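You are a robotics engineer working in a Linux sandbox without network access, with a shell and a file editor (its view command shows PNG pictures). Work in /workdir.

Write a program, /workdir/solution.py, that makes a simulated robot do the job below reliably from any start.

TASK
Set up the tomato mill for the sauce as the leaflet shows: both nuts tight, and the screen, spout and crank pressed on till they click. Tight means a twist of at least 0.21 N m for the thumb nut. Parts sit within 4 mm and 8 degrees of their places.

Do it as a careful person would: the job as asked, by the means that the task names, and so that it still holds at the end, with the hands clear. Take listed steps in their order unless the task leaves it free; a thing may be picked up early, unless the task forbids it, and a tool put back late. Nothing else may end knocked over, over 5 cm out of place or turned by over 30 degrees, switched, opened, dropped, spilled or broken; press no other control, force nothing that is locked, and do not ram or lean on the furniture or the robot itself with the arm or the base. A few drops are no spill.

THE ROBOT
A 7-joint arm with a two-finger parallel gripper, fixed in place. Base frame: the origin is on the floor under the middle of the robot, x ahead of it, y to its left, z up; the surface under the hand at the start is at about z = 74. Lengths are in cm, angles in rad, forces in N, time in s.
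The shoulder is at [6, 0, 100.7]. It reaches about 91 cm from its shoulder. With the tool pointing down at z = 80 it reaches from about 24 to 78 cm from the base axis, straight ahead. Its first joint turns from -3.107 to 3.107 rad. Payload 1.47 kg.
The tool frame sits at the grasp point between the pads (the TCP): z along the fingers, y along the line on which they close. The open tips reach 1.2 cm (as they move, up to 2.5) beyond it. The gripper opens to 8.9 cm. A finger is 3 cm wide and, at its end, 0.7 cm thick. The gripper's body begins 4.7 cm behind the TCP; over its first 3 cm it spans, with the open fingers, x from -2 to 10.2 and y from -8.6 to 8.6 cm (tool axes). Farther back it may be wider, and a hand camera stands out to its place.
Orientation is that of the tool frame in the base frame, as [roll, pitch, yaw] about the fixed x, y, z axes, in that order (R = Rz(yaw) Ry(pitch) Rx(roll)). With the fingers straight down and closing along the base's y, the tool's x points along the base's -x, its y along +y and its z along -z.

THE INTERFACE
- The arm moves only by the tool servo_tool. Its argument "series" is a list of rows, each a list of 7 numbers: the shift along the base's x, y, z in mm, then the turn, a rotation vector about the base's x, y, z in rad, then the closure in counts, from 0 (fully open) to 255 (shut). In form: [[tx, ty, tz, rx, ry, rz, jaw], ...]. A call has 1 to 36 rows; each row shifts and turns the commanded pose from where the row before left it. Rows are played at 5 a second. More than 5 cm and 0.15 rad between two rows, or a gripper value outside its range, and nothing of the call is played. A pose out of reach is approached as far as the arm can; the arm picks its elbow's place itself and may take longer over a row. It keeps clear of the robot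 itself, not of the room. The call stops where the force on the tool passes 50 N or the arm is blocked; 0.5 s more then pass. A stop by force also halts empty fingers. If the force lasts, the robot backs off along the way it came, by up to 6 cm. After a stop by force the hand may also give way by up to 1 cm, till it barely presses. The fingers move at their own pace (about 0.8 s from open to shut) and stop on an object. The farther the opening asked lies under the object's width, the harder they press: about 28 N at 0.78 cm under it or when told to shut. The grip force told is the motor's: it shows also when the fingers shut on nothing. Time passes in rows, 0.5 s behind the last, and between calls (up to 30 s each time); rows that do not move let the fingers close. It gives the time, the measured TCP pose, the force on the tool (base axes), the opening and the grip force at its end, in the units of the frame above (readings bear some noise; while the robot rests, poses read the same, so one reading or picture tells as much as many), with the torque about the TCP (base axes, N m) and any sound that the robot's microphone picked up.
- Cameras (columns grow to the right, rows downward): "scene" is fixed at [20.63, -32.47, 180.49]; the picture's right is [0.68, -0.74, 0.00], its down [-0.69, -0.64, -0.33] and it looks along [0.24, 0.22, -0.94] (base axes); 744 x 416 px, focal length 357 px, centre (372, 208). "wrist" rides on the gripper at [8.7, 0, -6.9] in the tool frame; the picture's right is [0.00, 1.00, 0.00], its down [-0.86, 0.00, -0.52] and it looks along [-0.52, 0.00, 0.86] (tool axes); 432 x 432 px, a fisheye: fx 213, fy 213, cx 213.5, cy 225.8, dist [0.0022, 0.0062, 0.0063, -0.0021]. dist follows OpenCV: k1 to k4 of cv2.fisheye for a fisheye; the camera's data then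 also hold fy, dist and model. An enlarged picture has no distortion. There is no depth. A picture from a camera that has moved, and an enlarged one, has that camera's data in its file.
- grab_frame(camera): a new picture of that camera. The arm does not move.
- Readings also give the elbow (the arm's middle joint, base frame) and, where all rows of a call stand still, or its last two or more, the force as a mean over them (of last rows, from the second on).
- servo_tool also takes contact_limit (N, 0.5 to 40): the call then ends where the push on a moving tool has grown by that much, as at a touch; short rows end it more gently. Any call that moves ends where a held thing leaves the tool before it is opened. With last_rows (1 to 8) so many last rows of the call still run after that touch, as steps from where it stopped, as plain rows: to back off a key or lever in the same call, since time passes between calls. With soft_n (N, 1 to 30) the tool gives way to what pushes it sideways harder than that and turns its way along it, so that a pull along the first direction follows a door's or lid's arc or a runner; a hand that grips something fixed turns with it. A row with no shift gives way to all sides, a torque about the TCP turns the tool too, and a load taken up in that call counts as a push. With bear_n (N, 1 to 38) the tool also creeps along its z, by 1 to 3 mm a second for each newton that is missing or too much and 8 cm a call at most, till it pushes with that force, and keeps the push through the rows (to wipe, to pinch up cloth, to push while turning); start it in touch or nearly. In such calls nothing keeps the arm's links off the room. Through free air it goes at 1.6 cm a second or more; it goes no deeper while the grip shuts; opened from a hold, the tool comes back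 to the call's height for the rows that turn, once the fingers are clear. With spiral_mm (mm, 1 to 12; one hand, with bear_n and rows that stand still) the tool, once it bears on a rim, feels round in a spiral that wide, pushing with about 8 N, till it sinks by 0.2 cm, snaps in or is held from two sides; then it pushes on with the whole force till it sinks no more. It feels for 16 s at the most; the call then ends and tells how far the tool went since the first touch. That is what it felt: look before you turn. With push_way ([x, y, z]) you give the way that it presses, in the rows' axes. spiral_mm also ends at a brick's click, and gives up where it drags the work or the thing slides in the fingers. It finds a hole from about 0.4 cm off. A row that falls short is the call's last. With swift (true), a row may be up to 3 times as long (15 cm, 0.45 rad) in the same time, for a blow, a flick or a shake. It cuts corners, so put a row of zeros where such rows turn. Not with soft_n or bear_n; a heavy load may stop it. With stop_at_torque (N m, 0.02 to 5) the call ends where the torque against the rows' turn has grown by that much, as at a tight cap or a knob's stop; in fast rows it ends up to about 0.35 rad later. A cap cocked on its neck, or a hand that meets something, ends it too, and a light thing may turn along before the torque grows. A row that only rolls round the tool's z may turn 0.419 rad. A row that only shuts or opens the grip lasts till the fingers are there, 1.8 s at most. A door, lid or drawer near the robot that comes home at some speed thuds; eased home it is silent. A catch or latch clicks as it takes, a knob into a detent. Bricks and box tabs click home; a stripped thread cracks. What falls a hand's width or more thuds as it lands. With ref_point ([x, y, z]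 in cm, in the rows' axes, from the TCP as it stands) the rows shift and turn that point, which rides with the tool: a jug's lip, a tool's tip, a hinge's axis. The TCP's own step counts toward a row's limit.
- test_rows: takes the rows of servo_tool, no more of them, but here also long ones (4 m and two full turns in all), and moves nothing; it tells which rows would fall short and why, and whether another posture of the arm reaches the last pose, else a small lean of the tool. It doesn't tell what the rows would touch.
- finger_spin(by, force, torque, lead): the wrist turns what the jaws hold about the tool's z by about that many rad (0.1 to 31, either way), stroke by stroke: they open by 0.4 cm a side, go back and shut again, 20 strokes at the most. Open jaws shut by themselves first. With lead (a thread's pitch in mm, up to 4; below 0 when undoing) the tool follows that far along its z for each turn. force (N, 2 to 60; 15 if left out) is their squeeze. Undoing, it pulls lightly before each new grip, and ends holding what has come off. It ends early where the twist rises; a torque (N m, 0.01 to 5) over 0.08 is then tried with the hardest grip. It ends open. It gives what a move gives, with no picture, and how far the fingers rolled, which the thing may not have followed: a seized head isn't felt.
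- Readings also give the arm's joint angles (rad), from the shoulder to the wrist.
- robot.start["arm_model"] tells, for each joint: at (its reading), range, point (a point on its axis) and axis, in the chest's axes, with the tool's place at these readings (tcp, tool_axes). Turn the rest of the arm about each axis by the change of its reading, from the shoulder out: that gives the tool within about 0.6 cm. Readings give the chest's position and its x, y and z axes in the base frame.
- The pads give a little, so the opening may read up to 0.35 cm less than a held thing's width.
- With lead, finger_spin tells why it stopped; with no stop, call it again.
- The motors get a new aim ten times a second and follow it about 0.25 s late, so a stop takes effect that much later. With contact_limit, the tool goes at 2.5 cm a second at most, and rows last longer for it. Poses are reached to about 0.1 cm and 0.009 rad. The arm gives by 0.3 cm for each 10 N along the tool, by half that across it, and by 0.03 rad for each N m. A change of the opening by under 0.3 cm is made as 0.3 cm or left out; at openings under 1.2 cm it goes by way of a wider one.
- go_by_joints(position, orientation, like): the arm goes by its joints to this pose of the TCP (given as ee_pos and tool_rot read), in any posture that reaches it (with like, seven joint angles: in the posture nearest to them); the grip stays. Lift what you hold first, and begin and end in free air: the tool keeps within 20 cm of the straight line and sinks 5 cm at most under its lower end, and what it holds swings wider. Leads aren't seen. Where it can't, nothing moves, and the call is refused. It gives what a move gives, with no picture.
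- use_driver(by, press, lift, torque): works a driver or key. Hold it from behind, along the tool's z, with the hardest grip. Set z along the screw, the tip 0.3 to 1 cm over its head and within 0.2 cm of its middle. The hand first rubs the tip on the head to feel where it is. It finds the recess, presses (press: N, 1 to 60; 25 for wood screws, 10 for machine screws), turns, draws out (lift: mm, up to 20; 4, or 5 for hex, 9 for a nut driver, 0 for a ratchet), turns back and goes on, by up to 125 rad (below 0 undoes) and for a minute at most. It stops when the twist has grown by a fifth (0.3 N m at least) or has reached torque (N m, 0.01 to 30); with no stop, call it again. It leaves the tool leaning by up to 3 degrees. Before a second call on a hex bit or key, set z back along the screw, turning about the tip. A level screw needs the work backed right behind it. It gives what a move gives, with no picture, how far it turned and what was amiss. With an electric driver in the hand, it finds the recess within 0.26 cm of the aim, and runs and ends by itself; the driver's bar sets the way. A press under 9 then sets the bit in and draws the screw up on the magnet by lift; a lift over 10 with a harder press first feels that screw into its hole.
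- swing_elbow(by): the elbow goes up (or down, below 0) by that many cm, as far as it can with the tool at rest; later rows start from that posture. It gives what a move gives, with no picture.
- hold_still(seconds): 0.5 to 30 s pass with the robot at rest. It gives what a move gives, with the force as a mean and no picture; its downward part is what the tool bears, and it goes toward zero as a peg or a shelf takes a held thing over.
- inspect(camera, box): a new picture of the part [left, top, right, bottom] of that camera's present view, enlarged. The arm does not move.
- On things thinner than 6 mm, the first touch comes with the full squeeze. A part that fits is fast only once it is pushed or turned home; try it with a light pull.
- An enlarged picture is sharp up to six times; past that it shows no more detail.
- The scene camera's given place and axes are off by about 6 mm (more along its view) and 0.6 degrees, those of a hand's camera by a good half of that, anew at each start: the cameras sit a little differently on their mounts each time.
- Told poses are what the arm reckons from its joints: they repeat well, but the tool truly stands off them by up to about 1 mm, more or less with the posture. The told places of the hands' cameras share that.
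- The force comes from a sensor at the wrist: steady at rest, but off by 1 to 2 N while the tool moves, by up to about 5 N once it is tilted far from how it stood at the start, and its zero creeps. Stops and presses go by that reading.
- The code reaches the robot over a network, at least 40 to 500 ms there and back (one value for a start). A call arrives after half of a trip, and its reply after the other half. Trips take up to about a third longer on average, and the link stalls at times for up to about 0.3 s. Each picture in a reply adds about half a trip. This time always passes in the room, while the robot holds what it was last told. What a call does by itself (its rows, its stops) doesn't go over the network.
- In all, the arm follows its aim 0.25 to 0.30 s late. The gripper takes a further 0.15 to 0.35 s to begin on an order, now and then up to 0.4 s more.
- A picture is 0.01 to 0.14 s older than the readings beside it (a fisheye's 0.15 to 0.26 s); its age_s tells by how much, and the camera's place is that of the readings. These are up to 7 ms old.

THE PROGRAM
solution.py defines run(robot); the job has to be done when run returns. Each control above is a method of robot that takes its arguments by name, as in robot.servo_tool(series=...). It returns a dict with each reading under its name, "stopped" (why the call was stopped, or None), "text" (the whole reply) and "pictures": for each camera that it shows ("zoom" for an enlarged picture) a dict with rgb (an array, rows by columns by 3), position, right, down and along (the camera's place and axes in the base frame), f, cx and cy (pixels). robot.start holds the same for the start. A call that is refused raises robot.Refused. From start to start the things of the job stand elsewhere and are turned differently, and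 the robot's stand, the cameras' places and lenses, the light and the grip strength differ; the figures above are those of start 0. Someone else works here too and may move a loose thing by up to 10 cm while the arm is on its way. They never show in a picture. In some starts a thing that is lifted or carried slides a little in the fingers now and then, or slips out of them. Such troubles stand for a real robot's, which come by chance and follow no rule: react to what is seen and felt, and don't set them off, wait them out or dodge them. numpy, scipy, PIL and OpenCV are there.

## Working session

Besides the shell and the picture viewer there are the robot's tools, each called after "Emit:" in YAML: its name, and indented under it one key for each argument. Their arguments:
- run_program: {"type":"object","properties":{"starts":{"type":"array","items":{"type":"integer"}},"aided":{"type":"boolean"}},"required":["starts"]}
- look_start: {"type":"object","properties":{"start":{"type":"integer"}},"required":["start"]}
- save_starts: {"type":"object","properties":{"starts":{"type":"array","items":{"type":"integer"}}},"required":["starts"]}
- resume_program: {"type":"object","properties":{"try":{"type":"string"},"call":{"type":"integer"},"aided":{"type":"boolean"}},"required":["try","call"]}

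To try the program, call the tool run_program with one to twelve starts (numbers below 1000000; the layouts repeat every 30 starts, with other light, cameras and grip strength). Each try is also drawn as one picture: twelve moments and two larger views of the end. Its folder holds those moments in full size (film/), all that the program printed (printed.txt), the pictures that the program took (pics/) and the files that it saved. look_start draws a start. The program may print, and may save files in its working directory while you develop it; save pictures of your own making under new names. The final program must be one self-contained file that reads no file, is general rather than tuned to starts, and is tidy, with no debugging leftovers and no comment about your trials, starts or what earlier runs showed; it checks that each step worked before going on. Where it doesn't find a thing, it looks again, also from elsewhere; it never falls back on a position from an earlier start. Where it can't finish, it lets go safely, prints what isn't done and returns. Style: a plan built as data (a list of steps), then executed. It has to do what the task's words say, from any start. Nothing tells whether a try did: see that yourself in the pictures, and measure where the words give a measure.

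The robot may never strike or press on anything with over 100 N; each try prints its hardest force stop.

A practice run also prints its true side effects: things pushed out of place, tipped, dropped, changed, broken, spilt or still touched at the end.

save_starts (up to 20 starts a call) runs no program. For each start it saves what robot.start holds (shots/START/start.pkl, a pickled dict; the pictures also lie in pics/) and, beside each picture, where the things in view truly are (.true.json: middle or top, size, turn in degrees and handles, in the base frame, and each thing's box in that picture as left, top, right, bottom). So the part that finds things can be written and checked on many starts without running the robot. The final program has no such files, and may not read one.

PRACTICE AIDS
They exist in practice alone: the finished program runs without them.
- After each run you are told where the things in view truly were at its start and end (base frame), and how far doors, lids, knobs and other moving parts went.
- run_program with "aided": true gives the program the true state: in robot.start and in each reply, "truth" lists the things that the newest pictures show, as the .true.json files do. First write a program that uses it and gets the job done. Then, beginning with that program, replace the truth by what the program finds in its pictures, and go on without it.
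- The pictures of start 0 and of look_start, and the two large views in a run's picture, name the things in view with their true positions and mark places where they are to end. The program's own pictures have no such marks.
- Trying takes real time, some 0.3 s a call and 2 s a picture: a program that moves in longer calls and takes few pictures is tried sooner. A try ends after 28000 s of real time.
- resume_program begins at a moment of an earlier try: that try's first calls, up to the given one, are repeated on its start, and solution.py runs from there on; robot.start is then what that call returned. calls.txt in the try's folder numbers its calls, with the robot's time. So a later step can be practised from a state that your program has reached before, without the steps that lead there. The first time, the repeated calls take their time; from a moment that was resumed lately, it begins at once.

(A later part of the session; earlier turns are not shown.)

```bash
cd /workdir/dev/src; cat 3_see.py
```

```text
# ---------------------------------------------------------------- seeing

class Picture:
    """A picture with its camera's pose; `hand` is the hand's shape and pose."""

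    def __init__(self, data, pose, hand):
        self.rgb = data["rgb"].astype(np.float32)
        self.pose = pose
        self.focus = np.array([data["f"], data.get("fy", data["f"])])
        self.centre = np.array([data["cx"], data["cy"]])
        self.dist = data.get("dist") if data.get("model") == "fisheye" else None
        self.size = np.array(self.rgb.shape[1::-1])
        self.hand = hand
        self.cache = {}

    @property
    def eye(self):
        return self.pose[:3, 3]

    def project(self, points):
        """Pixels of points in the base frame; those behind the camera land far outside."""
        local = (points - self.eye) @ self.pose[:3, :3]
        flat = local[..., :2] / np.maximum(local[..., 2:], 1e-3)
        if self.dist is not None:
            r = np.maximum(np.linalg.norm(flat, axis=-1, keepdims=True), 1e-9)
            angle = np.arctan(r)
            flat = flat / r * angle * np.polyval([*self.dist[::-1], 1], angle ** 2)
        return flat * self.focus + self.centre

    def holds(self, pixels, margin=3):
        return ((pixels > margin) & (pixels < self.size - 1 - margin)).all(-1)

    def shows(self, points):
        """Whole pixels (rows, columns) of far points, and which of them are in view beside the hand."""
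        if "free" not in self.cache:
            free = np.ones(self.rgb.shape[:2], np.uint8)
            shape, tool = self.hand
            for low, high in shape.blocks:
                corners = carry(tool, list(product(*np.linspace(low - 0.1, high + 0.1, 5).T)))
                corners = corners[(corners - self.eye) @ self.pose[:3, 2] > 1]
                if len(corners):
                    cv2.fillConvexPoly(free, cv2.convexHull(self.project(corners).astype(np.int32)), 0)
            v, u = np.indices(free.shape)
            lit = self.dist is None or np.hypot(u - self.centre[0], v - self.centre[1]) < 1.1 * self.focus[0]
            self.cache["free"] = (free > 0) & lit
        pixels = self.project(points)
        inside = self.holds(pixels)
        u, v = np.moveaxis(np.round(pixels * inside[..., None]).astype(int), -1, 0)
        return v, u, inside & self.cache["free"][v, u]

    def scale(self, point):
        """Pixels to the cm near that point."""
        u, v = across(unit(point - self.eye))
        a, b = self.project(point + 0.01 * np.array([u, v])) - self.project(point)
        return 100 * np.sqrt(abs(a[0] * b[1] - a[1] * b[0]))

    def blurred(self, sigma):
        key = "blur", round(max(sigma, 0.7) * 3) / 3
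        if key not in self.cache:
            self.cache[key] = cv2.GaussianBlur(self.rgb, (0, 0), key[1])
        return self.cache[key]

    def edge_map(self, sigma):
        """For eight directions, how surely an edge runs across that direction near each pixel."""
        key = "edges", round(2 * np.log2(max(sigma, 0.7))) / 2
        if key not in self.cache:
            sigma = 2 ** key[1]
            image = self.blurred(0.6 * sigma)
            gx, gy = (cv2.Sobel(image, -1, *d, ksize=1) * max(1, 0.5 * sigma) / 2 for d in ((1, 0), (0, 1)))
            light = image.mean(2) + 25
            maps = np.array([contrast(gx * np.cos(a) + gy * np.sin(a)) / light for a in np.arange(8) * np.pi / 8])
            maps = sureness(np.maximum(maps - 1.5 * np.roll(maps, 4, 0), 0)).astype(np.float32)
            self.cache[key] = np.array([cv2.GaussianBlur(m, (0, 0), 0.5 * sigma) - 0.6 * cv2.GaussianBlur(m, (0, 0), 4 * sigma)
                                        for m in maps])
        return self.cache[key]

    def outline(self, bodies, gap, screens=(), hand=True):
        """The edge points of (kind, pose) bodies that nothing hides, and their normals in the picture."""
        points, tangents = [], []
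        for body in bodies:
            kind, pose = body
            p, t = SHAPES[kind].edges(carry(inverse(pose), self.eye), gap)
            p, t = carry(pose, p), t @ pose[:3, :3].T
            covers = [(SHAPES[other[0]], other[1], 0.0) for other in (*bodies, *screens) if other is not body]
            seen = np.ones(len(p), bool)
            for shape, place, margin in covers + [(*self.hand, 0.1)] * hand:
                back = inverse(place)
                seen[seen] = ~shape.hides(carry(back, p[seen]), carry(back, self.eye), margin)
            points.append(p[seen])
            tangents.append(t[seen])
        points, tangents = np.vstack(points), np.vstack(tangents)
        along = unit(self.project(points + 0.01 * tangents) - self.project(points) + 1e-9)
        return points, along[:, ::-1] * (-1, 1)

    def edge_offsets(self, pixels, normals, reach):
        """The four strongest edges along each normal: how far off they lie and how sure they are."""
        image = self.blurred(reach / 12)
        steps = np.arange(-np.ceil(reach) - 1, np.ceil(reach) + 1.1, 0.5)
        strip = 0
        for side in (-2, 0, 2):
            at = ((pixels + side * normals[:, ::-1] * (1, -1))[:, None] + steps[:, None] * normals[:, None]).astype(np.float32)
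            strip = strip + cv2.remap(image, at, None, cv2.INTER_LINEAR, borderMode=cv2.BORDER_REPLICATE) / 3
        slope = contrast(strip[:, 2:] - strip[:, :-2])
        before, here, after = slope[:, :-2], slope[:, 1:-1], slope[:, 2:]
        peak = (here > before) & (here >= after)
        offsets = steps[2:-2] + peak * 0.25 * (after - before) / np.maximum(2 * here - before - after, 1e-6)
        strength = peak * here / (strip[:, 2:-2].mean(2) + 25)
        best = np.argsort(-strength, 1)[:, :4]
        return np.take_along_axis(offsets, best, 1), sureness(np.take_along_axis(strength, best, 1))


def contrast(change):
    """The size of a change of colour, with hue counting more than brightness."""
    grey = change.mean(-1)
    return np.sqrt(grey ** 2 + 6 * ((change - grey[..., None]) ** 2).mean(-1))


def sureness(strength):
    return strength ** 2 / (strength ** 2 + 0.04 ** 2)


@dataclass
class Match:
    """A fitted pose, the share of its edges that were met, and the camera's correction."""
    pose: np.ndarray
    share: float
    fix: np.ndarray = field(default_factory=lambda: np.eye(4))


def fit(members, pose, pictures, slack, pivot=None, reaches=(0.3, 0.15, 0.08), screens=(), camera_slack=None):
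    """Moves a rigid group of (kind, pose in the group) until its edges lie on those of the pictures.

    `slack` tells how far it may shift along and turn about the axes of `pivot`; with `camera_slack`
    the camera's mounting is fitted too.
    """
    pivot = frame(pose[:3, 3]) if pivot is None else pivot
    slack = np.r_[slack, np.zeros(6) if camera_slack is None else camera_slack]
    free = np.flatnonzero(slack)
    lenses = [picture.pose for picture in pictures]
    x, share = np.zeros(12), 0.0

    def moved(step):
        return pivot @ twist(step[:6]) @ inverse(pivot)

    for reach in reaches:
        rows, offsets, weights, widths, trust = [], [], [], [], []
        bodies = [(kind, moved(x) @ pose @ place) for kind, place in members]
        for picture, lens in zip(pictures, lenses):
            picture.pose = lens @ twist(x[6:])
            scale = picture.scale(pivot[:3, 3])
            points, normals = picture.outline(bodies, max(5 / scale, 0.1), screens)
            pixels = picture.project(points)
            inside = picture.holds(pixels)
            if inside.sum() < 8:
                continue
            points, normals, pixels = points[inside], normals[inside], pixels[inside]
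            motions = [(pivot if k < 6 else picture.pose, np.eye(6)[k % 6] * (1e-4 if k < 6 else -1e-4))
                       for k in free]
            rows.append(np.column_stack([((picture.project(carry(f @ twist(d) @ inverse(f), points)) - pixels) * normals).sum(1)
                                         for f, d in motions]) / 1e-4)
            width = np.clip(reach * scale, 2.5, 30)
            o, w = picture.edge_offsets(pixels, normals, width)
            offsets.append(o)
            weights.append(w)
            widths.append(np.full((len(o), 1), width))
            trust.append(np.full((len(o), 1), min(1.0, 16 / len(o)) / max(0.5, 0.02 * scale) ** 2))
        if not rows:
            break
        rows, offsets, weights, widths, trust = map(np.vstack, (rows, offsets, weights, widths, trust))
        step, prior = np.zeros(len(free)), 1 / slack[free] ** 2
        for narrow in (0.6, 0.5, 0.4, 0.3, 0.3, 0.25):
            sigma = np.maximum(widths * narrow, 0.9)
            belief = weights * np.exp(-0.5 * ((offsets - (rows @ step)[:, None]) / sigma) ** 2)
            share = belief.max(1).mean()
            belief *= trust / (belief.sum(1, keepdims=True) + 0.15)
            step = np.linalg.solve(rows.T @ (rows * belief.sum(1, keepdims=True)) + np.diag(prior),
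                                   rows.T @ (belief * offsets).sum(1) - prior * x[free])
        x[free] += step
    for picture, lens in zip(pictures, lenses):
        picture.pose = lens
    return Match(moved(x) @ pose, share, twist(x[6:]))


def scan(members, poses, shifts, pictures, grain, screens=(), count=90):
    """Edge scores, rows for the poses of a group and columns for shifts of them."""
    scores = np.zeros((len(poses), len(shifts)))
    middle = shifts.mean(0)
    length = sum(SHAPES[kind].length for kind, _ in members)
    for i, pose in enumerate(poses):
        total, seen = 0.0, 0.0
        bodies = [(kind, shifted(pose, middle) @ place) for kind, place in members]
        for picture in pictures:
            points, normals = picture.outline(bodies, length / count / 1.6, screens, hand=False)
            bins = np.round(np.arctan2(normals[:, 1], normals[:, 0]) * 8 / np.pi).astype(int) % 8
            v, u, inside = picture.shows(points + (shifts - middle)[:, None])
            total = total + (picture.edge_map(grain * picture.scale(bodies[0][1][:3, 3]))[bins, v, u] * inside).sum(1)
            seen = seen + inside.sum(1)
        scores[i] = total / np.maximum(seen, 0.5 * count)
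    return scores


def patch(centre, radius, step):
    """Level shifts on a grid that fill a disc."""
    line = np.arange(-(radius // step), radius // step + 1) * step
    grid = np.stack(np.meshgrid(line, line, [0.0]), -1).reshape(-1, 3)
    return grid[np.linalg.norm(grid, axis=1) <= radius + 1e-6] + (centre[0], centre[1], 0)


def spun(pose, angle, about=None):
    """The pose turned round the vertical through its origin or through that point."""
    pivot = frame(pose[:3, 3] if about is None else about)
    return pivot @ upright(0, 0, 0, angle) @ inverse(pivot) @ pose


def tints(picture):
    """Log brightness, red over green and green over blue, all measured against the table top."""
    if "tints" not in picture.cache:
        log = np.log(picture.blurred(1.0) + 6)
        values = np.dstack([log.mean(2), log[..., 0] - log[..., 1], log[..., 1] - log[..., 2]])
        top = patch(picture.eye, 45, 1.5) + TABLE * EZ
        v, u, inside = picture.shows(top[np.hypot(top[:, 0], top[:, 1]) > 42])
        sample = values[v[inside], u[inside]] if inside.sum() > 30 else values.reshape(-1, 3)
        warm = sample[:, 1] + sample[:, 2]
        picture.cache["tints"] = values - np.median(sample[(warm >= np.percentile(warm, 40)) & (warm <= np.percentile(warm, 85))], 0)
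    return picture.cache["tints"]


TINTS = {
    "white": lambda light, red, yellow: (light > 0.0) & (red + yellow < -0.25),
    "grey": lambda light, red, yellow: (light > -0.7) & (red + yellow < -0.2),
    "black": lambda light, red, yellow: (light < -0.15) & (red + yellow < -0.2),
    "beech": lambda light, red, yellow: (light > -0.1) & (red < -0.02) & (yellow > -0.2),
    "red": lambda light, red, yellow: red > 0.3,
}


def tinted(pictures, points, tint):
    """For each point, the share of its views that show the tint."""
    hits, views = 0.0, 0.0
    for picture in pictures:
        v, u, inside = picture.shows(points)
        hits = hits + (TINTS[tint](*np.moveaxis(tints(picture)[v, u], -1, 0)) & inside)
        views = views + inside
    return hits / np.maximum(views, 1)


def ring(r, z, count=6):
    a = np.arange(count) * 2 * np.pi / count
    return np.column_stack([r * np.cos(a), r * np.sin(a), np.full(count, z)])


@dataclass
class Look:
    """How to search for a thing on the table: its tint at some of its points, and the search's grain."""
    tint: str
    spots: np.ndarray
    grain: float
    yaws: int = 1
    middle: tuple = ORIGIN
    height: float = 0.0
    share: float = 0.45


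LOOKS = {
    "base": Look("white", np.array([(x, y, 1.2) for x in (8, 13, 19) for y in (-4, 0, 4)]), 0.7, 90, (9, 0, 0)),
    "housing": Look("grey", np.array([(x, y, -2.9) for x in (-1.5, 1.5) for y in (-6.6, -5, 5, 6.6)]), 0.4, 60, height=3.5),
    "rack": Look("red", np.array([(x, 4.55, 5.5) for x in (-4, -2, 0, 2, 4, 6)]), 0.6, 90),
    "rest": Look("beech", np.array([(x, y, 0.65) for x, y in ((-7, 3), (-4, 3), (-4, 0.5), (4, 3), (4, -3), (7, -3), (7, 3))]), 0.5, 72),
    "bowl": Look("grey", ring(2.0, 4.9), 0.3),
    "cup": Look("grey", ring(1.2, 4.9), 0.25),
    "hopper": Look("white", ring(4.0, 7.0), 0.3),
    "pusher": Look("beech", np.vstack([ring(1.6, 3.0), ring(0.4, 10.8, 3)]), 0.25),
    "nut": Look("black", ring(0.8, 2.0), 0.2),
}


def seek(kind, members, centre, radius, allowed, pictures, most=4):
    """The best distinct poses, with their scores, for a thing that stands at an allowed place round the centre."""
    look = LOOKS[kind]
    step, middle = 1.1 * look.grain, np.array(look.middle, float)
    line = np.arange(-(radius // step), radius // step + 1) * step
    grid = np.stack(np.meshgrid(line + centre[0], line + centre[1], [0.0], indexing="ij"), -1)[:, :, 0]
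    open_ground = allowed(grid)
    layers = {z: tinted(pictures, grid + (TABLE + look.height + z) * EZ, look.tint) for z in set(look.spots[:, 2])}
    tiles = np.add.outer(1000 * (np.arange(len(line)) // 22), np.arange(len(line)) // 22)
    leads = []
    for yaw in np.arange(look.yaws) * 2 * np.pi / look.yaws:
        stand = upright(0, 0, TABLE + look.height, yaw) @ frame(-middle)
        offsets = np.round(carry(stand, look.spots)[:, :2] / step).astype(int)
        colour = open_ground * np.mean([np.roll(layers[z], -offset, (0, 1)) for z, offset in zip(look.spots[:, 2], offsets)], 0)
        good = colour > 0.4
        leads += [(colour[chosen], stand, grid[chosen]) for chosen in (good & (tiles == tile) for tile in np.unique(tiles[good]))]
    found = []
    for colour, stand, places in leads:
        scores = scan(members, [stand], places, pictures, look.grain)[0] * (0.5 + 0.5 * colour)
        found.append((scores.max(), shifted(stand, places[scores.argmax()])))
    best = []
    for score, pose in sorted(found, key=lambda item: -item[0]):
        if len(best) < most and all(np.linalg.norm(carry(pose, middle) - carry(other, middle)) > 2
                                    or abs(wrap(heading(pose) - heading(other))) > 0.5 for _, other in best):
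            best.append((score, pose))
    return best
```

```bash
cd /workdir/dev/src; cat 4_arm.py 5_bench.py 6_survey.py
```

```text
# ---------------------------------------------------------------- the arm

class Trouble(Exception):
    """Something did not go as planned."""


class Missing(Trouble):
    """A thing is not where it was thought to be."""


class Chain:
    """The arm's kinematics, for choosing postures and for seeing ahead where the tool will pass."""

    def __init__(self, start):
        model = start["arm_model"]
        chest = frame(start["chest position"], np.transpose(start["chest axes"]))
        self.zero = np.array(model["at"])
        self.low, self.high = np.transpose(model["range"])
        self.points = carry(chest, model["point"])
        self.axes = unit(model["axis"]) @ chest[:3, :3].T
        self.tool = chest @ frame(model["tcp"], Rotation.from_matrix(np.transpose(model["tool_axes"])).as_matrix())
        self.shoulder = self.points[0]

    def forward(self, joints):
        """The tool's pose, and a point and the direction of each joint's axis."""
        axes, place, lines = np.eye(3), np.zeros(3), []
        for point, axis, angle in zip(self.points, self.axes, joints - self.zero):
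            lines.append((axes @ point + place, axes @ axis))
            axes = axes @ turn(axis * angle)
            place = lines[-1][0] - axes @ point
        return (frame(place, axes) @ self.tool, *np.swapaxes(lines, 0, 1))

    def solve(self, goal, seed=None, swing=0.0):
        """A posture that reaches the goal with room to spare, or None. `swing` sets the elbow aside."""
        out = goal[:3, 3] - 15 * goal[:3, 2] - self.shoulder
        joints = np.array([np.arctan2(out[1], out[0]), 0, swing, 1.7, 0, 1.3, 0] if seed is None else seed, float)
        rest = swing if seed is None else seed[2]
        for i in range(40):
            pose, points, axes = self.forward(joints)
            error = np.r_[(goal[:3, 3] - pose[:3, 3]) / 30, cv2.Rodrigues(goal[:3, :3] @ pose[:3, :3].T)[0].ravel()]
            if i > 5 and np.linalg.norm(error) < 1e-3:
                joints[6] = wrap(joints[6])
                inside = ((joints > self.low + 0.15) & (joints < self.high - 0.15)).all()
                return joints if inside and joints[3] > 0.6 else None
            slopes = np.vstack([np.cross(axes, pose[:3, 3] - points).T / 30, axes.T])
            back = slopes.T @ np.linalg.inv(slopes @ slopes.T + 1e-3 * np.eye(6))
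            wish = np.array([0, 0, rest - joints[2], 0, -0.2 * joints[4], 0, 0]) * (i < 8)
            step = back @ (error - slopes @ wish) + wish
            joints += step / max(1, abs(step[:6]).max() / 0.5)
            joints[:6] = np.clip(joints[:6], self.low[:6], self.high[:6])
        return None

    def follow(self, goals):
        """Postures for poses that the tool is to pass on short straight ways, or None."""
        for swing in (0.0, 0.6, -0.6):
            postures = [self.solve(goals[0], swing=swing)]
            for goal in goals[1:]:
                if postures[-1] is not None:
                    postures.append(self.solve(goal, postures[-1]))
            if postures[-1] is not None and np.ptp(postures, axis=0).max() < 1.5:
                return postures
        return None


class Arm:
    """The robot's controls in terms of poses. `aim` is the commanded pose, `tool` the measured one."""

    def __init__(self, robot):
        self.robot, self.chain = robot, Chain(robot.start)
        self.counts, self.clicks = 0, 0
        self.aim = self.note(robot.start).copy()

    def note(self, reply):
        self.reply = reply
        self.tool = frame(reply["ee_pos"], Rotation.from_euler("xyz", reply["tool_rot"]).as_matrix())
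        self.joints, self.width = np.array(reply["joint angles"]), reply["gripper_width"]
        self.force, self.torque = np.array(reply["force"]), np.array(reply["torque"])
        self.clicks += any(sound in reply["text"] for sound in ("click", "snap"))
        return self.tool

    def play(self, rows, **limits):
        """Plays rows of (shift, turn) that all go one way; tells whether they ran to their end."""
        series = [[*map(float, 10 * row[:3]), *map(float, row[3:]), self.counts] for row in rows]
        self.note(self.robot.servo_tool(series=series, **limits))
        way = np.sum(rows, 0)
        if self.reply["stopped"] and "contact_limit" in limits:
            way = way * ((self.tool - self.aim)[:3, 3] @ way[:3]) / (way[:3] @ way[:3])
        self.aim = frame(self.aim[:3, 3] + way[:3], turn(way[3:]) @ self.aim[:3, :3])
        if set(limits) - {"contact_limit"} or (self.reply["stopped"] and not limits):
            self.aim = self.tool
        return not self.reply["stopped"]

    def line(self, goal, pace=2.0, **limits):
        """Goes straight to the goal, `pace` cm a row; tells whether it got there."""
        way = np.r_[goal[:3, 3] - self.aim[:3, 3], turn_of(goal[:3, :3] @ self.aim[:3, :3].T)]
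        count = int(max(np.linalg.norm(way[:3]) / pace, np.linalg.norm(way[3:]) / 0.1)) + 1
        return all(self.play([way / count] * min(36, count - done), **limits) for done in range(0, count, 36))

    def set_jaws(self, width):
        """The opening for the next rows."""
        self.counts = int(np.clip(round((WIDEST - width) / 0.035), 0, 255))

    def jaws(self, width):
        self.set_jaws(width)
        self.play([np.zeros(6)])

    def strokes(self, count, angle, opening, torque):
        """Opens, rolls back, shuts and rolls on, `count` times; tells whether the twist stayed under the limit."""
        series = []
        for width, rows, roll in ((opening, 3, -angle), (0, 4, angle)) * count:
            self.set_jaws(width)
            series += [[0.0] * 6 + [self.counts]] + [[0, 0, 0, *map(float, self.aim[:3, 2] * roll / rows), self.counts]] * rows
        self.note(self.robot.servo_tool(series=series, stop_at_torque=torque))
        if self.reply["stopped"]:
            self.aim = self.tool
        return not self.reply["stopped"]

    def swing(self, goal, posture):
        """Goes by the joints, in shorter legs where that is refused; tells whether it got there."""
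        axes = goal[:3, :3]
        angles = np.arctan2(axes[2, 1], axes[2, 2]), -np.arcsin(np.clip(axes[2, 0], -1, 1)), heading(goal)
        try:
            self.note(self.robot.go_by_joints(position=goal[:3, 3].tolist(), orientation=list(map(float, angles)),
                                              like=posture.tolist()))
        except self.robot.Refused:
            if abs(posture - self.joints).max() < 0.3:
                return self.line(goal)
            halfway = (self.joints + posture) / 2
            return self.swing(self.chain.forward(halfway)[0], halfway) and self.swing(goal, posture)
        self.aim = self.tool if self.reply["stopped"] else goal
        return not self.reply["stopped"]

    def rest(self):
        self.note(self.robot.hold_still(seconds=0.5))


class Camera:
    """The camera on the hand. Its place is reckoned from the tool's, so that eye and hand share their errors.
    `fix` is how its true mounting differs from the told one."""

    def __init__(self, arm):
        self.arm, self.fix = arm, np.eye(4)
        first = arm.robot.start["pictures"]["wrist"]
        self.told = inverse(arm.tool) @ frame(first["position"], np.column_stack([first["right"], first["down"], first["along"]]))
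        self.lens = self.developed(first)

    @property
    def mount(self):
        return self.told @ self.fix

    def developed(self, data):
        return Picture(data, self.arm.tool @ self.mount, (hand_shape(self.arm.width), self.arm.tool))

    def wide(self):
        return self.developed(self.arm.robot.grab_frame(camera="wrist")["pictures"]["wrist"])

    def zoom(self, points, margin=0.6):
        """A picture of the points and of `margin` cm round them, enlarged where that shows more."""
        view = copy(self.lens)
        view.pose = self.arm.tool @ self.mount
        pixels = np.clip(view.project(points), 0, view.size)
        low, high = pixels.min(0), pixels.max(0)
        half = max((high - low).max() / 2 + margin * view.scale(points.mean(0)), view.size[0] / 12)
        if half > 0.33 * view.size[0]:
            return self.wide()
        middle = np.clip((low + high) / 2, half, view.size - half)
        box = [int(v) for v in (*(middle - half), *(middle + half))]
        return self.developed(self.arm.robot.inspect(camera="wrist", box=box)["pictures"]["zoom"])
# ---------------------------------------------------------------- the bench

DOWN = np.diag([1.0, -1.0, -1.0])
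OVER_LOOSE_THINGS = TABLE + 13


def kind_of(name):
    return name.split()[-1]


class Bench:
    """Knows where the things are and takes the hand about among them."""

    def __init__(self, robot):
        self.arm = Arm(robot)
        self.camera = Camera(self.arm)
        self.poses, self.mill = {}, ["base"]
        self.held, self.in_hand = None, None

    def bodies(self, without=()):
        return [(kind_of(name), pose) for name, pose in self.poses.items() if name not in without]

    def cloud(self, without=()):
        return np.vstack([np.empty((0, 3))] + [carry(pose, SKINS[kind]) for kind, pose in self.bodies(without)])

    def hides(self, point, tool):
        """Whether the mill hides the point from the camera with the tool in that pose."""
        eye = (tool @ self.camera.mount)[:3, 3]
        backs = ((SHAPES[kind_of(name)], inverse(self.poses[name])) for name in self.mill if name != "base")
        return any(shape.hides(carry(back, [point]), carry(back, eye), 0.3)[0] for shape, back in backs)

    def azimuth(self, point):
        out = point - self.arm.chain.shoulder
        return np.arctan2(out[1], out[0])

    def load(self):
        """Points on the fingertips and on what they hold, in the tool frame."""
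        tips = np.array([(0, 0, tip_reach(self.arm.width))])
        return np.vstack([tips, carry(self.in_hand, SKINS[kind_of(self.held)][::5])]) if self.held else tips

    def raised(self, tool, level):
        """The pose lifted till all of its load is over the level, and drawn in till the arm reaches it."""
        rise = max(0.0, level - carry(tool, self.load())[:, 2].min())
        inward = -turn(EZ * self.azimuth(tool[:3, 3])) @ EX
        return [shifted(tool, rise * EZ + draw * inward) for draw in (0, 2, 4, 7, 10, 14, -3, -6)] if rise > 0.3 else []

    def travel(self, goal, posture):
        """Goes by the joints, over raised waypoints where the direct way is not clear."""
        arm, cloud, load = self.arm, self.cloud([self.held]), self.load()
        tree = cKDTree(cloud)

        def room(tool):
            return min(hand_room(tool, arm.width, cloud), tree.query(carry(tool, load), distance_upper_bound=3)[0].min())

        def least_room(route):
            least = 3.0
            for (a, first), (b, last) in zip(route, route[1:]):
                count = int(abs(last - first).max() / 0.15 + np.linalg.norm(b[:3, 3] - a[:3, 3]) / 3) + 2
                for joints in np.linspace(first, last, count + 1)[1:-1]:
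                    tool = arm.chain.forward(joints)[0]
                    ends = np.linalg.norm(tool[:2, 3] - [arm.tool[:2, 3], goal[:2, 3]], axis=1)
                    floor = OVER_LOOSE_THINGS - 2 - 2 * max(0.0, 8 - ends.min())
                    least = min(least, room(tool), carry(tool, load)[:, 2].min() - floor + 2)
            return least

        def waypoint(tool, seed, level):
            options = ((pose, arm.chain.solve(pose, seed)) for pose in self.raised(tool, level))
            return next(([option] for option in options if option[1] is not None and abs(option[1][6] - seed[6]) < 1.5), [])

        wanted, tried = min(2.0, 0.8 * room(arm.tool), 0.8 * room(goal)), []
        for level in (0, *(OVER_LOOSE_THINGS + np.arange(1, 32, 5))):
            route = [(arm.tool, arm.joints), *waypoint(arm.tool, arm.joints, level), *waypoint(goal, posture, level),
                     (goal, posture)]
            tried.append((least_room(route), route))
            if tried[-1][0] >= wanted:
                break
        least, route = next(item for item in tried if item[0] >= min(wanted, max(least for least, _ in tried) - 0.2))
        if least < min(0.5, wanted):
            raise Trouble("no clear way for the hand")
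        for (a, first), (b, last) in zip(route, route[1:]):
            legs = int(max(abs(last - first)[:6].max() / 1.2, abs(last[6] - first[6]) / 3.0)) + 1
            for joints in np.linspace(first, last, legs + 1)[1:]:
                if not arm.swing(b if np.allclose(joints, last) else arm.chain.forward(joints)[0], joints):
                    raise Trouble(f"the arm was stopped on its way: {arm.reply['stopped']}")

    def vantage(self, point, distance, yaw, tilt=0.0):
        """The tool pose from which the camera, on the side `yaw` of the hand, looks at the point.
        With a tilt of 0 the tool is upright, with 0.54 the camera looks straight down."""
        axes = turn(EZ * yaw) @ turn(EY * -tilt) @ DOWN
        mount = self.camera.mount
        return frame(point - axes @ (mount[:3, 3] + distance * mount[:3, 2]), axes)

    def visit(self, tools):
        """Goes to the first of the poses that is in reach and in free air; tells whether there was one."""
        cloud = self.cloud([self.held])
        for tool in tools:
            postures = self.arm.chain.follow([tool])
            if postures and hand_room(tool, self.arm.width, cloud) > 2.5:
                self.travel(tool, postures[0])
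                self.arm.rest()
                return True
        return False
# ---------------------------------------------------------------- finding the things

ALONE = np.eye(4)
LEVEL = np.array([1, 1, 0.05, 0, 0, 0.1])


def group(name):
    """The thing with all that lies on it, as (kind, pose in the group)."""
    return [(kind_of(name), ALONE), *CRADLED.get(name, {}).items()]


def calibrate(bench, pose):
    """Fits the base and the camera's mounting together to pictures from all round."""
    pictures = []
    for side, x, distance, tilt in ((-2.6, 0, 22, 0), (-1.6, 20, 32, 0.45), (-0.9, -2, 30, -0.1), (0, 0, 22, 0), (0.7, 18, 28, 0),
                                    (1.5, -2, 32, 0.45), (2.5, 0, 22, 0)):
        point = carry(pose, (x, 0, 3))
        if bench.visit(bench.vantage(point, distance + more, bench.azimuth(point) + side, tilt) for more in (0, 4, -4)):
            pictures.append(bench.camera.zoom(carry(pose, SKINS["base"])))
    match = fit(group("base"), pose, pictures, (1, 1, 0.02, 0.001, 0.001, 0.05), reaches=(0.9, 0.6, 0.4, 0.25, 0.15, 0.1, 0.08),
                camera_slack=(0.4, 0.4, 0.4, 0.008, 0.008, 0.008))
    if len(pictures) < 5 or match.share < 0.5:
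        return False
    bench.camera.fix = bench.camera.fix @ match.fix
    bench.poses.update(base=match.pose, leaflet=match.pose @ LEAFLET)
    return True


def find_base(bench):
    shoulder = bench.arm.chain.shoulder

    def in_reach(places):
        return abs(np.linalg.norm(places[..., :2] - shoulder[:2], axis=-1) - 55) < 25

    for azimuth in (None, 0.3, -0.5, 1.1, -1.3, 1.9):
        if azimuth is not None:
            point = np.r_[shoulder[:2], TABLE] + 42 * turn(EZ * azimuth) @ EX
            bench.visit([bench.vantage(point, 48, azimuth, 0.54)])
        for score, pose in seek("base", group("base"), shoulder, 90, in_reach, [bench.camera.wide()], most=2):
            middle = carry(pose, (9, 0, 3))
            views = (bench.vantage(middle, 42, bench.azimuth(middle) + side, 0.3) for side in (-1.5, 1.5, 0))
            if score < 0.15 or not bench.visit(views):
                continue
            match = fit(group("base"), pose, [bench.camera.zoom(carry(pose, SKINS["base"]), 3.0)],
                        (2, 2, 0.3, 0.005, 0.005, 0.1), reaches=(2.0, 1.5, 1.0, 0.7, 0.5, 0.3, 0.2))
            if match.share > 0.45:
                bench.poses.update(base=match.pose, leaflet=match.pose @ LEAFLET)
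                if calibrate(bench, upright(*match.pose[:2, 3], TABLE, heading(match.pose))):
                    return
    raise Trouble("the mill's base was not found")


def free_ground(bench, without=()):
    """Tells which places lie on the work area and are not taken by a known thing."""
    taken = cKDTree(bench.cloud(without)[:, :2])
    back = inverse(bench.poses["base"])

    def allowed(places):
        x, y, _ = np.moveaxis(carry(back, places), -1, 0)
        free = (abs(x - 4) < 60) & (abs(y) < 34)
        free[free] = taken.query(places[free][:, :2], distance_upper_bound=1.0)[0] > 0.9
        return free
    return allowed


def overview(bench, points, sides, distance=44):
    """Wide pictures straight down on the points."""
    return [bench.camera.wide() for point in points
            if bench.visit(bench.vantage(point, distance, bench.azimuth(point) + side, 0.5) for side in sides)]


def settle(bench, name, pose):
    bench.poses[name] = pose
    bench.poses.update({part: pose @ place for part, place in CRADLED.get(name, {}).items() if part not in bench.mill})


def confirm(bench, name, pose):
    """Takes a close look at a place where the thing may stand; records it if it does."""
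    kind, members = kind_of(name), group(name)
    points = carry(pose, np.vstack([carry(place, SKINS[member]) for member, place in members]))
    middle = points.mean(0)
    views = (bench.vantage(middle, distance, bench.azimuth(middle) + side, tilt)
             for distance, side, tilt in product((32, 38), (1.2, -1.2, 0), (0.25, 0.55)))
    if not bench.visit(views):
        return False
    picture = bench.camera.zoom(points, 2.0)
    poses = [pose, spun(pose, np.pi)] if kind == "housing" else [pose]
    match = max((fit(members, guess, [picture], LEVEL, reaches=(0.9, 0.6, 0.4, 0.25, 0.15), screens=bench.bodies([name]))
                 for guess in poses), key=lambda match: match.share)
    if match.share > LOOKS[kind].share:
        settle(bench, name, match.pose)
    return match.share > LOOKS[kind].share


def search(bench, names, centre, radius, pictures):
    """Finds what it can of the named things in the pictures; returns the names of the others."""
    missing = []
    for name in names:
        leads = seek(kind_of(name), group(name), centre, radius, free_ground(bench), pictures)
        if not any(score > 0.12 and confirm(bench, name, pose) for score, pose in leads):
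            missing.append(name)
    return missing


def survey(bench, names):
    """Finds the named things anywhere on the work area, from other sides if need be."""
    base = bench.poses["base"]
    for sides, stations in (((0, 0.5, -0.5), ((-30, -8), (3, -8), (36, -8))),
                            ((1.6, -1.6), ((-36, 5), (-14, -14), (20, -14), (42, 0))),
                            ((-1.6, 1.6), ((-42, -10), (-22, 10), (3, -16), (36, 8)))):
        pictures = overview(bench, carry(base, [(x, y, 0) for x, y in stations]), sides)
        names = search(bench, names, carry(base, (4, 0, 0)), 68, pictures)
        if not names:
            return
    raise Trouble("not found: " + ", ".join(names))


def look_again(bench, name):
    """Finds a thing that has been moved, first round its last place."""
    name = next((holder for holder, parts in CRADLED.items() if name in parts), name)
    place = carry(bench.poses.pop(name), LOOKS[kind_of(name)].middle) * (1, 1, 0) + TABLE * EZ
    for part in CRADLED.get(name, {}):
        if part not in bench.mill:
            del bench.poses[part]
    if search(bench, [name], place, 14, overview(bench, [place], (0, 0.8, -0.8), 36)):
        survey(bench, [name])
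```

```bash
cd /workdir/dev/src; cat 7_grip.py 9_dbg.py; cat ../x1.py ../x2.py ../build.py ../lg
```

```text
# ---------------------------------------------------------------- choosing grips

@dataclass
class Grip:
    """The tool's pose in the part's frame, the width held, the opening to come with, and how much it is shunned."""
    tool: np.ndarray
    width: float
    opening: float
    cost: float


def grips(point, width, depths, spare=1.6, pitches=(0,), rolls=(0,), yaw=0.0, cost=0.0, back_cost=0.0):
    """Grips from above that close along the part's y, with the tips `depth` past the point.
    The camera is on the side of +x, or, at `back_cost`, on the other."""
    found = []
    for depth, pitch, roll, back in product(depths, pitches, rolls, (0, 1)):
        axes = turn(EZ * yaw) @ turn(EX * roll) @ turn(EY * pitch) @ DOWN @ turn(EZ * np.pi * back)
        found.append(Grip(frame(np.add(point, (depth - tip_reach(width)) * axes[:, 2]), axes), width, min(width + spare, WIDEST),
                          cost + back * back_cost + 2 * abs(depth - depths[0]) + 3 * abs(pitch)))
    return found


LEANS = (0, 0.2, -0.2, 0.4, -0.4)
GRIPS = {
    "bowl": grips((0, 4.21, 4.96), 0.58, (2.0,), 2.4, LEANS[:3]),
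    "cup": grips((0, 0, 4.96), 5.6, (2.2,), 1.8, LEANS[:3]) + grips((0, 2.4, 4.96), 0.8, (2.0,), 1.6, cost=2),
    "housing": grips(ORIGIN, 5.8, (0.9,), 1.8, LEANS[:3], (0, 0.15, -0.15)),
    "nut": grips((0, 0, 2), 2.6, (1.4, 1.1), 1.8, LEANS),
    "worm": grips((3.9, 0, 0), 4.66, (0.9, 0.6), 1.6, LEANS[:3], back_cost=2),
    "screen": grips((1.6, 0, 0), 6.8, (1.0, 0.7), 1.6, LEANS[:3], back_cost=2),
    "spout": [grip for x in (2.1, 2.6) for grip in grips((x, 0, 0), 3.6, (0.7, 0.45, 0.2), 1.4, LEANS, back_cost=2)],
    "bush": grips((-0.8, 0, 0), 2.2, (0.42,), 1.4, yaw=np.pi, back_cost=2),
    "crank": [grip for lean, down in ((1.05, 3.5), (0.92, 3.8), (0.79, 4.15))
              for grip in grips((-1.58, 0, -down), 0.44, (0.7,), 1.2, (-lean,), yaw=np.pi / 2, cost=-3 * lean)],
    "hopper": grips((0, 5.72, 7.4), 0.56, (1.6,), 1.8, LEANS[:3]),
    "pusher": grips((0, 0, 10.8), 2.38, (2.8,), 2.0, LEANS[:3]),
}
SPINS = {"bowl": EZ, "cup": EZ, "nut": EZ, "hopper": EZ, "pusher": EZ, "worm": EX, "screen": EX, "spout": EX, "bush": EX}


@dataclass
class Stance:
    """A tool pose at work, the poses that lead to it, the first of them first, and the postures for those."""
    path: list
    postures: list
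    cost: float


def lean_of(tool):
    return np.arccos(np.clip(-tool[2, 2], -1, 1))


def backed(tool, distance):
    return shifted(tool, -distance * tool[:3, 2])


def rolled(tool, angle):
    return tool @ upright(0, 0, 0, angle)


def spins_of(kind, pose, under=-EZ):
    """The poses that serve as well as this one; a lying part keeps its side `under` roughly down."""
    if kind not in SPINS:
        return [pose]
    if SPINS[kind] is EZ:
        return [pose @ upright(0, 0, 0, yaw) for yaw in np.arange(24) * np.pi / 12]
    level = np.arctan2(-pose[2, 1], pose[2, 2]) - np.arctan2(under[1], -under[2])
    return [pose @ frame(axes=turn(EX * (level + roll))) for roll in np.arange(-6, 7) * 0.1]


def best_stance(bench, paths, width, cloud, most=np.inf, drawback=lambda path: 0.0):
    """Of the tool paths, the one with the best mix of upright hand, room and easy posture."""
    best = Stance([], [], most)
    for cost, path in sorted(((4 * lean_of(path[-1]) ** 2 + drawback(path), path) for path in paths), key=lambda item: item[0]):
        if cost >= best.cost:
            break
        near = cloud[np.linalg.norm(cloud - path[-1][:3, 3], axis=1) < 32]
        room = min(hand_room(tool, width, near, 2.0) for tool in path[::-1])
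        cost += 0.5 / max(room, 0.01) - 0.25
        postures = room > 0.08 and cost < best.cost and bench.arm.chain.follow([path[0], path[-1]])
        if postures:
            joints = postures[-1]
            cost += 0.5 * abs(joints[2]) + 0.05 * joints[6] ** 2 + 2 * max(0.0, 0.9 - joints[3])
            if cost < best.cost:
                best = Stance(path, postures, cost)
    return best if best.path else None


def approach(tool):
    """The way down to a grip, from where the part is seen well."""
    rise = max(7.0, (OVER_LOOSE_THINGS + 2 - tool[2, 3]) / max(-tool[2, 2], 0.75))
    return [backed(tool, distance) for distance in (rise, 4.0, 1.5, 0.0)]
# ---- debug harness
import pickle, time, sys, os
np.set_printoptions(precision=2, suppress=True, linewidth=200)
LOG = []
def log(*a):
    s = ' '.join(f'{x:.3f}' if isinstance(x, (float, np.floating)) else str(x) for x in a)
    with open('log.txt', 'a') as f: f.write(s + '\n')

class Spy:
    def __init__(s, robot, n=0):
        s.r = robot; s.start = robot.start; s.Refused = robot.Refused; s.n = n; s.t0 = time.time(); s.truth = None
    def __getattr__(s, name):
        f = getattr(s.r, name)
        def call(**k):
            try: r = f(**k)
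            except Exception as e:
                log('  REFUSED', name, str(e)[:300]); raise
            s.n += 1
            if 'truth' in r: s.truth = r['truth']
            if name not in ('inspect', 'grab_frame', 'test_rows'):
                known = ('time_s','ee_pos','tool_rot','force:','torque','gripper_width','grasp_force','joint angles','elbow','chest','joints allow','truth')
                extra = [l for l in r['text'].split('\n') if l.strip() and not l.startswith(known)]
                kk = {a: b for a, b in k.items() if a not in ('series', 'position', 'orientation', 'like')}
                d = np.sum(k['series'], 0)[:3] / 10 if 'series' in k else ''
                log(f"  #{s.n} {name[:5]} t{r['time_s']:.0f} r{time.time()-s.t0:.0f}", d, kk or '', np.array(r['ee_pos']), 'F', np.round(r['force'], 1), 'T', np.array(r['torque']), 'w', r['gripper_width'], r['grasp_force'],
                    np.array(r['joint angles']) if name == 'go_by_joints' else '', ' | '.join(extra)[:400])
            return r
        return call

def pose_str(p): return f"{p[:3,3]} yaw {np.degrees(heading(p)):.1f}"

def draw(pic, bodies, screens=(), col=(0, 255, 0), im=None, k=1):
    if im is None:
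        im = np.ascontiguousarray(pic.rgb[:, :, ::-1].astype(np.uint8))
        if k != 1: im = cv2.resize(im, None, fx=k, fy=k, interpolation=cv2.INTER_CUBIC)
    if bodies:
        pts, _ = pic.outline(bodies, max(0.08, 5 / pic.scale(bodies[0][1][:3, 3])), screens)
        px = pic.project(pts)
        for u, v in px[pic.holds(px)]: cv2.circle(im, (int(round(((u + .5) * k - .5) * 16)), int(round(((v + .5) * k - .5) * 16))), 11, col, -1, cv2.LINE_AA, 4)
    return im

_fit = fit
NFIT = [0]
def fit(members, pose, pictures, slack, pivot=None, reaches=(0.3, 0.15, 0.08), screens=(), camera_slack=None):
    t = time.time()
    m = _fit(members, pose, pictures, slack, pivot, reaches, screens, camera_slack)
    if QUIET: return m
    NFIT[0] += 1
    pv = frame(pose[:3, 3]) if pivot is None else pivot
    d = twist_of(inverse(pv) @ m.pose @ inverse(pose) @ pv)
    log(f' fit{NFIT[0]}', '+'.join(k for k, _ in members), f'share {m.share:.2f}', pose_str(m.pose), 'moved', d[:3], np.degrees(d[3:]), ('fix ' + str(twist_of(m.fix).round(4).tolist())) if camera_slack is not None else '', f'{time.time()-t:.1f}s')
    os.makedirs('fits', exist_ok=True)
    ims = []
    for p in pictures[:4]:
        keep = p.pose; p.pose = keep @ m.fix
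        im = draw(p, [(k, m.pose @ pl) for k, pl in members], screens); p.pose = keep
        cv2.putText(im, f'{NFIT[0]} {members[0][0]} {m.share:.2f}', (3, 14), 0, .5, (0, 255, 255), 1); ims.append(im)
    pk = [dict({k: v for k, v in vars(p).items() if k not in ('rgb', 'cache', 'hand')}, jpg=cv2.imencode('.jpg', p.rgb.astype(np.uint8), [1, 97, cv2.IMWRITE_JPEG_SAMPLING_FACTOR, cv2.IMWRITE_JPEG_SAMPLING_FACTOR_444])[1], blocks=p.hand[0].blocks, tool=p.hand[1]) for p in pictures]
    pickle.dump(dict(members=members, pose=pose, pictures=pk, slack=slack, pivot=pivot, reaches=reaches, screens=screens, camera_slack=camera_slack, out=m.pose, share=m.share, fix=m.fix), open(f'fits/{NFIT[0]:03d}.pkl', 'wb'))
    if ims: cv2.imwrite(f'fits/{NFIT[0]:03d}.jpg', np.hstack(ims), [1, 88])
    return m
QUIET = False

def save_state(b, tag):
    r = b.arm.robot; b.arm.robot = None; cache = b.camera.lens.cache; b.camera.lens.cache = {}; rep = b.arm.reply
    b.arm.reply = {k: v for k, v in rep.items() if k not in ('pictures', 'truth')}
    lens = {k: v for k, v in vars(b.camera.lens).items() if k not in ('hand',)}
    st = dict(n=r.n, bench={k: v for k, v in vars(b).items() if k not in ('arm', 'camera')}, arm={k: v for k, v in vars(b.arm).items() if k != 'chain'},
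              chain=vars(b.arm.chain), cam={k: v for k, v in vars(b.camera).items() if k not in ('arm', 'lens')}, lens=lens)
    pickle.dump(st, open(f'state_{tag}.pkl', 'wb'))
    b.arm.robot = r; b.arm.reply = rep
    log(f'== state {tag} at call {r.n}')

def load_state(robot, path):
    st = pickle.load(open(path, 'rb'))
    def make(cls, d):
        o = cls.__new__(cls); vars(o).update(d); return o
    b = make(Bench, st['bench']); b.arm = make(Arm, st['arm']); b.arm.chain = make(Chain, st['chain'])
    b.camera = make(Camera, st['cam']); b.camera.arm = b.arm; b.camera.lens = make(Picture, st['lens'])
    b.arm.robot = Spy(robot, st['n']) if robot is not None else None
    return b

def finger_check(b):
    tip = tip_reach(0); sh = Shape()
    sh.bars = [(np.array([1.5, y, tip - 1.7]), np.array([1.5, y, tip - .2])) for y in (-.62, .62)] + [(np.array([1.5, -.6, tip - .1]), np.array([1.5, .6, tip - .1]))]
    SHAPES['fingers'] = sh
    b.arm.jaws(0); b.arm.rest(); p = b.camera.zoom(carry(b.arm.tool, [(0, 0, 1.0)]), 2.5); tool = p.hand[1]; p.hand = (Shape(), tool)
    k = _fit([('fingers', np.eye(4))], tool, [p], (0, .4, .2, 0, 0, 0), tool, (.4, .3, .2, .1, .06, .04))
    log('FINGERS', (inverse(tool) @ k.pose)[1:3, 3], k.share); b.arm.jaws(WIDEST)

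def snap(b, tag, points=None):
    p = b.camera.wide() if points is None else b.camera.zoom(points)
    cv2.imwrite(f'{tag}.jpg', np.hstack([draw(p, []), draw(p, [(k, q) for k, q in b.bodies([b.held]) if k != 'leaflet'] + ([(kind_of(b.held), b.arm.tool @ b.in_hand)] if b.held else []))]))

def load_fit(path):
    d = pickle.load(open(path, 'rb')); ps = []
    for k in d['pictures']:
        p = Picture.__new__(Picture); vars(p).update(k); p.rgb = cv2.imdecode(k['jpg'], 1).astype(np.float32); p.cache = {}
        sh = Shape(); sh.blocks = k['blocks']; p.hand = (sh, k['tool']); ps.append(p)
    d['pictures'] = ps
    return d

MIDS = {k: (v.min(0) + v.max(0)) / 2 for k, v in SKINS.items()}
def truth_log(b, name, pose):
    k = kind_of(name); c = carry(pose, MIDS[k])
    ts = [t for t in (b.arm.robot.truth or []) if k in t['name'] and 'rest' not in t['name']]
    if ts:
        t = min(ts, key=lambda t: np.linalg.norm(c - t['centre']))
        log('TRUTH', name, 'err', c - t['centre'], 'tilt', t['tilt'], 'c', t['centre'])
def run(robot):
    robot = Spy(robot); b = Bench(robot)
    try:
        find_base(b); finger_check(b)
        survey(b, LOOSE)
        for k, p in b.poses.items(): log('POSE', k, pose_str(p))
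        save_state(b, 0)
        for i, step in enumerate(PLAN):
            log('== step', step.part)
            carry_out(b, step)
            save_state(b, i + 1)
        log('ALL DONE')
    except Trouble as t:
        log('TROUBLE', t); print(t); b.arm.rest(); snap(b, 'trouble'); save_state(b, 't')
def run(robot):
    b = load_state(robot, '/workdir/runs/024_start0/state_9b.pkl'); arm = b.arm
    f = Fitter(b, PLAN[9]); f.idle = arm.force
    f.drift = frame((0.06, -0.04, -0.01))
    f.step.mate(f); f.check(); b.mill.append(f.name); save_state(b, 10)
    snap(b, 'a', carry(b.poses['housing'], [(-12, 0, 0), (-3, 0, 0)]))
    for i in range(10, 12):
        log('== step', PLAN[i].part)
        f = Fitter(b, PLAN[i]); f.pick(); save_state(b, f'{i}a'); f.bring()
        snap(b, f'sight{i}'); save_state(b, f'{i}b')
        f.step.mate(f); f.check(); b.mill.append(f.name); save_state(b, i + 1)
import glob,sys,re
def source(final=False,extra=None):
    t='\n\n'.join(open(f).read().rstrip('\n')+'\n' for f in sorted(glob.glob('/workdir/dev/src/[0-8]*.py')))
    if final: return ''.join(l for l in t.splitlines(True) if '#DBG' not in l)
    for f in sorted(glob.glob('/workdir/dev/src/9*.py')): t+='\n\n'+open(f).read()
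    if extra: t+='\n\n'+open(extra).read()
    return t
def nodebug(): return source(final=True)
if __name__=='__main__':
    a=sys.argv[1:]
    t=source(final='final' in a,extra=next((x for x in a if x.endswith('.py')),None))
    compile(t,'solution.py','exec'); open('/workdir/solution.py','w').write(t); open("/workdir/dev/sol.py","w").write(source())
#!/bin/bash
# compact log
sed -E "s/\{'stop_at_torque': [0-9.]+\}/TQ/; s/\[0\. 0\. 0\.\] //; s/\{'seconds': 0.5\}//; s/mean force: \[[^]]*\]//; s/\{'contact_limit': ([0-9.]+)\}/CL\1/; s/the force on the tool changed by as much.*got/TOUCH/; s/the torque grew by.*measured one/TWIST/; s/, .push_way.: [^}]*//; s/ r[0-9]+ / /; s/ +/ /g; s/\[ /[/g; s/ \]/]/g; s/(w [0-9.]+)0 [0-9.]+/\1/" "$@" | cut -c1-260
```

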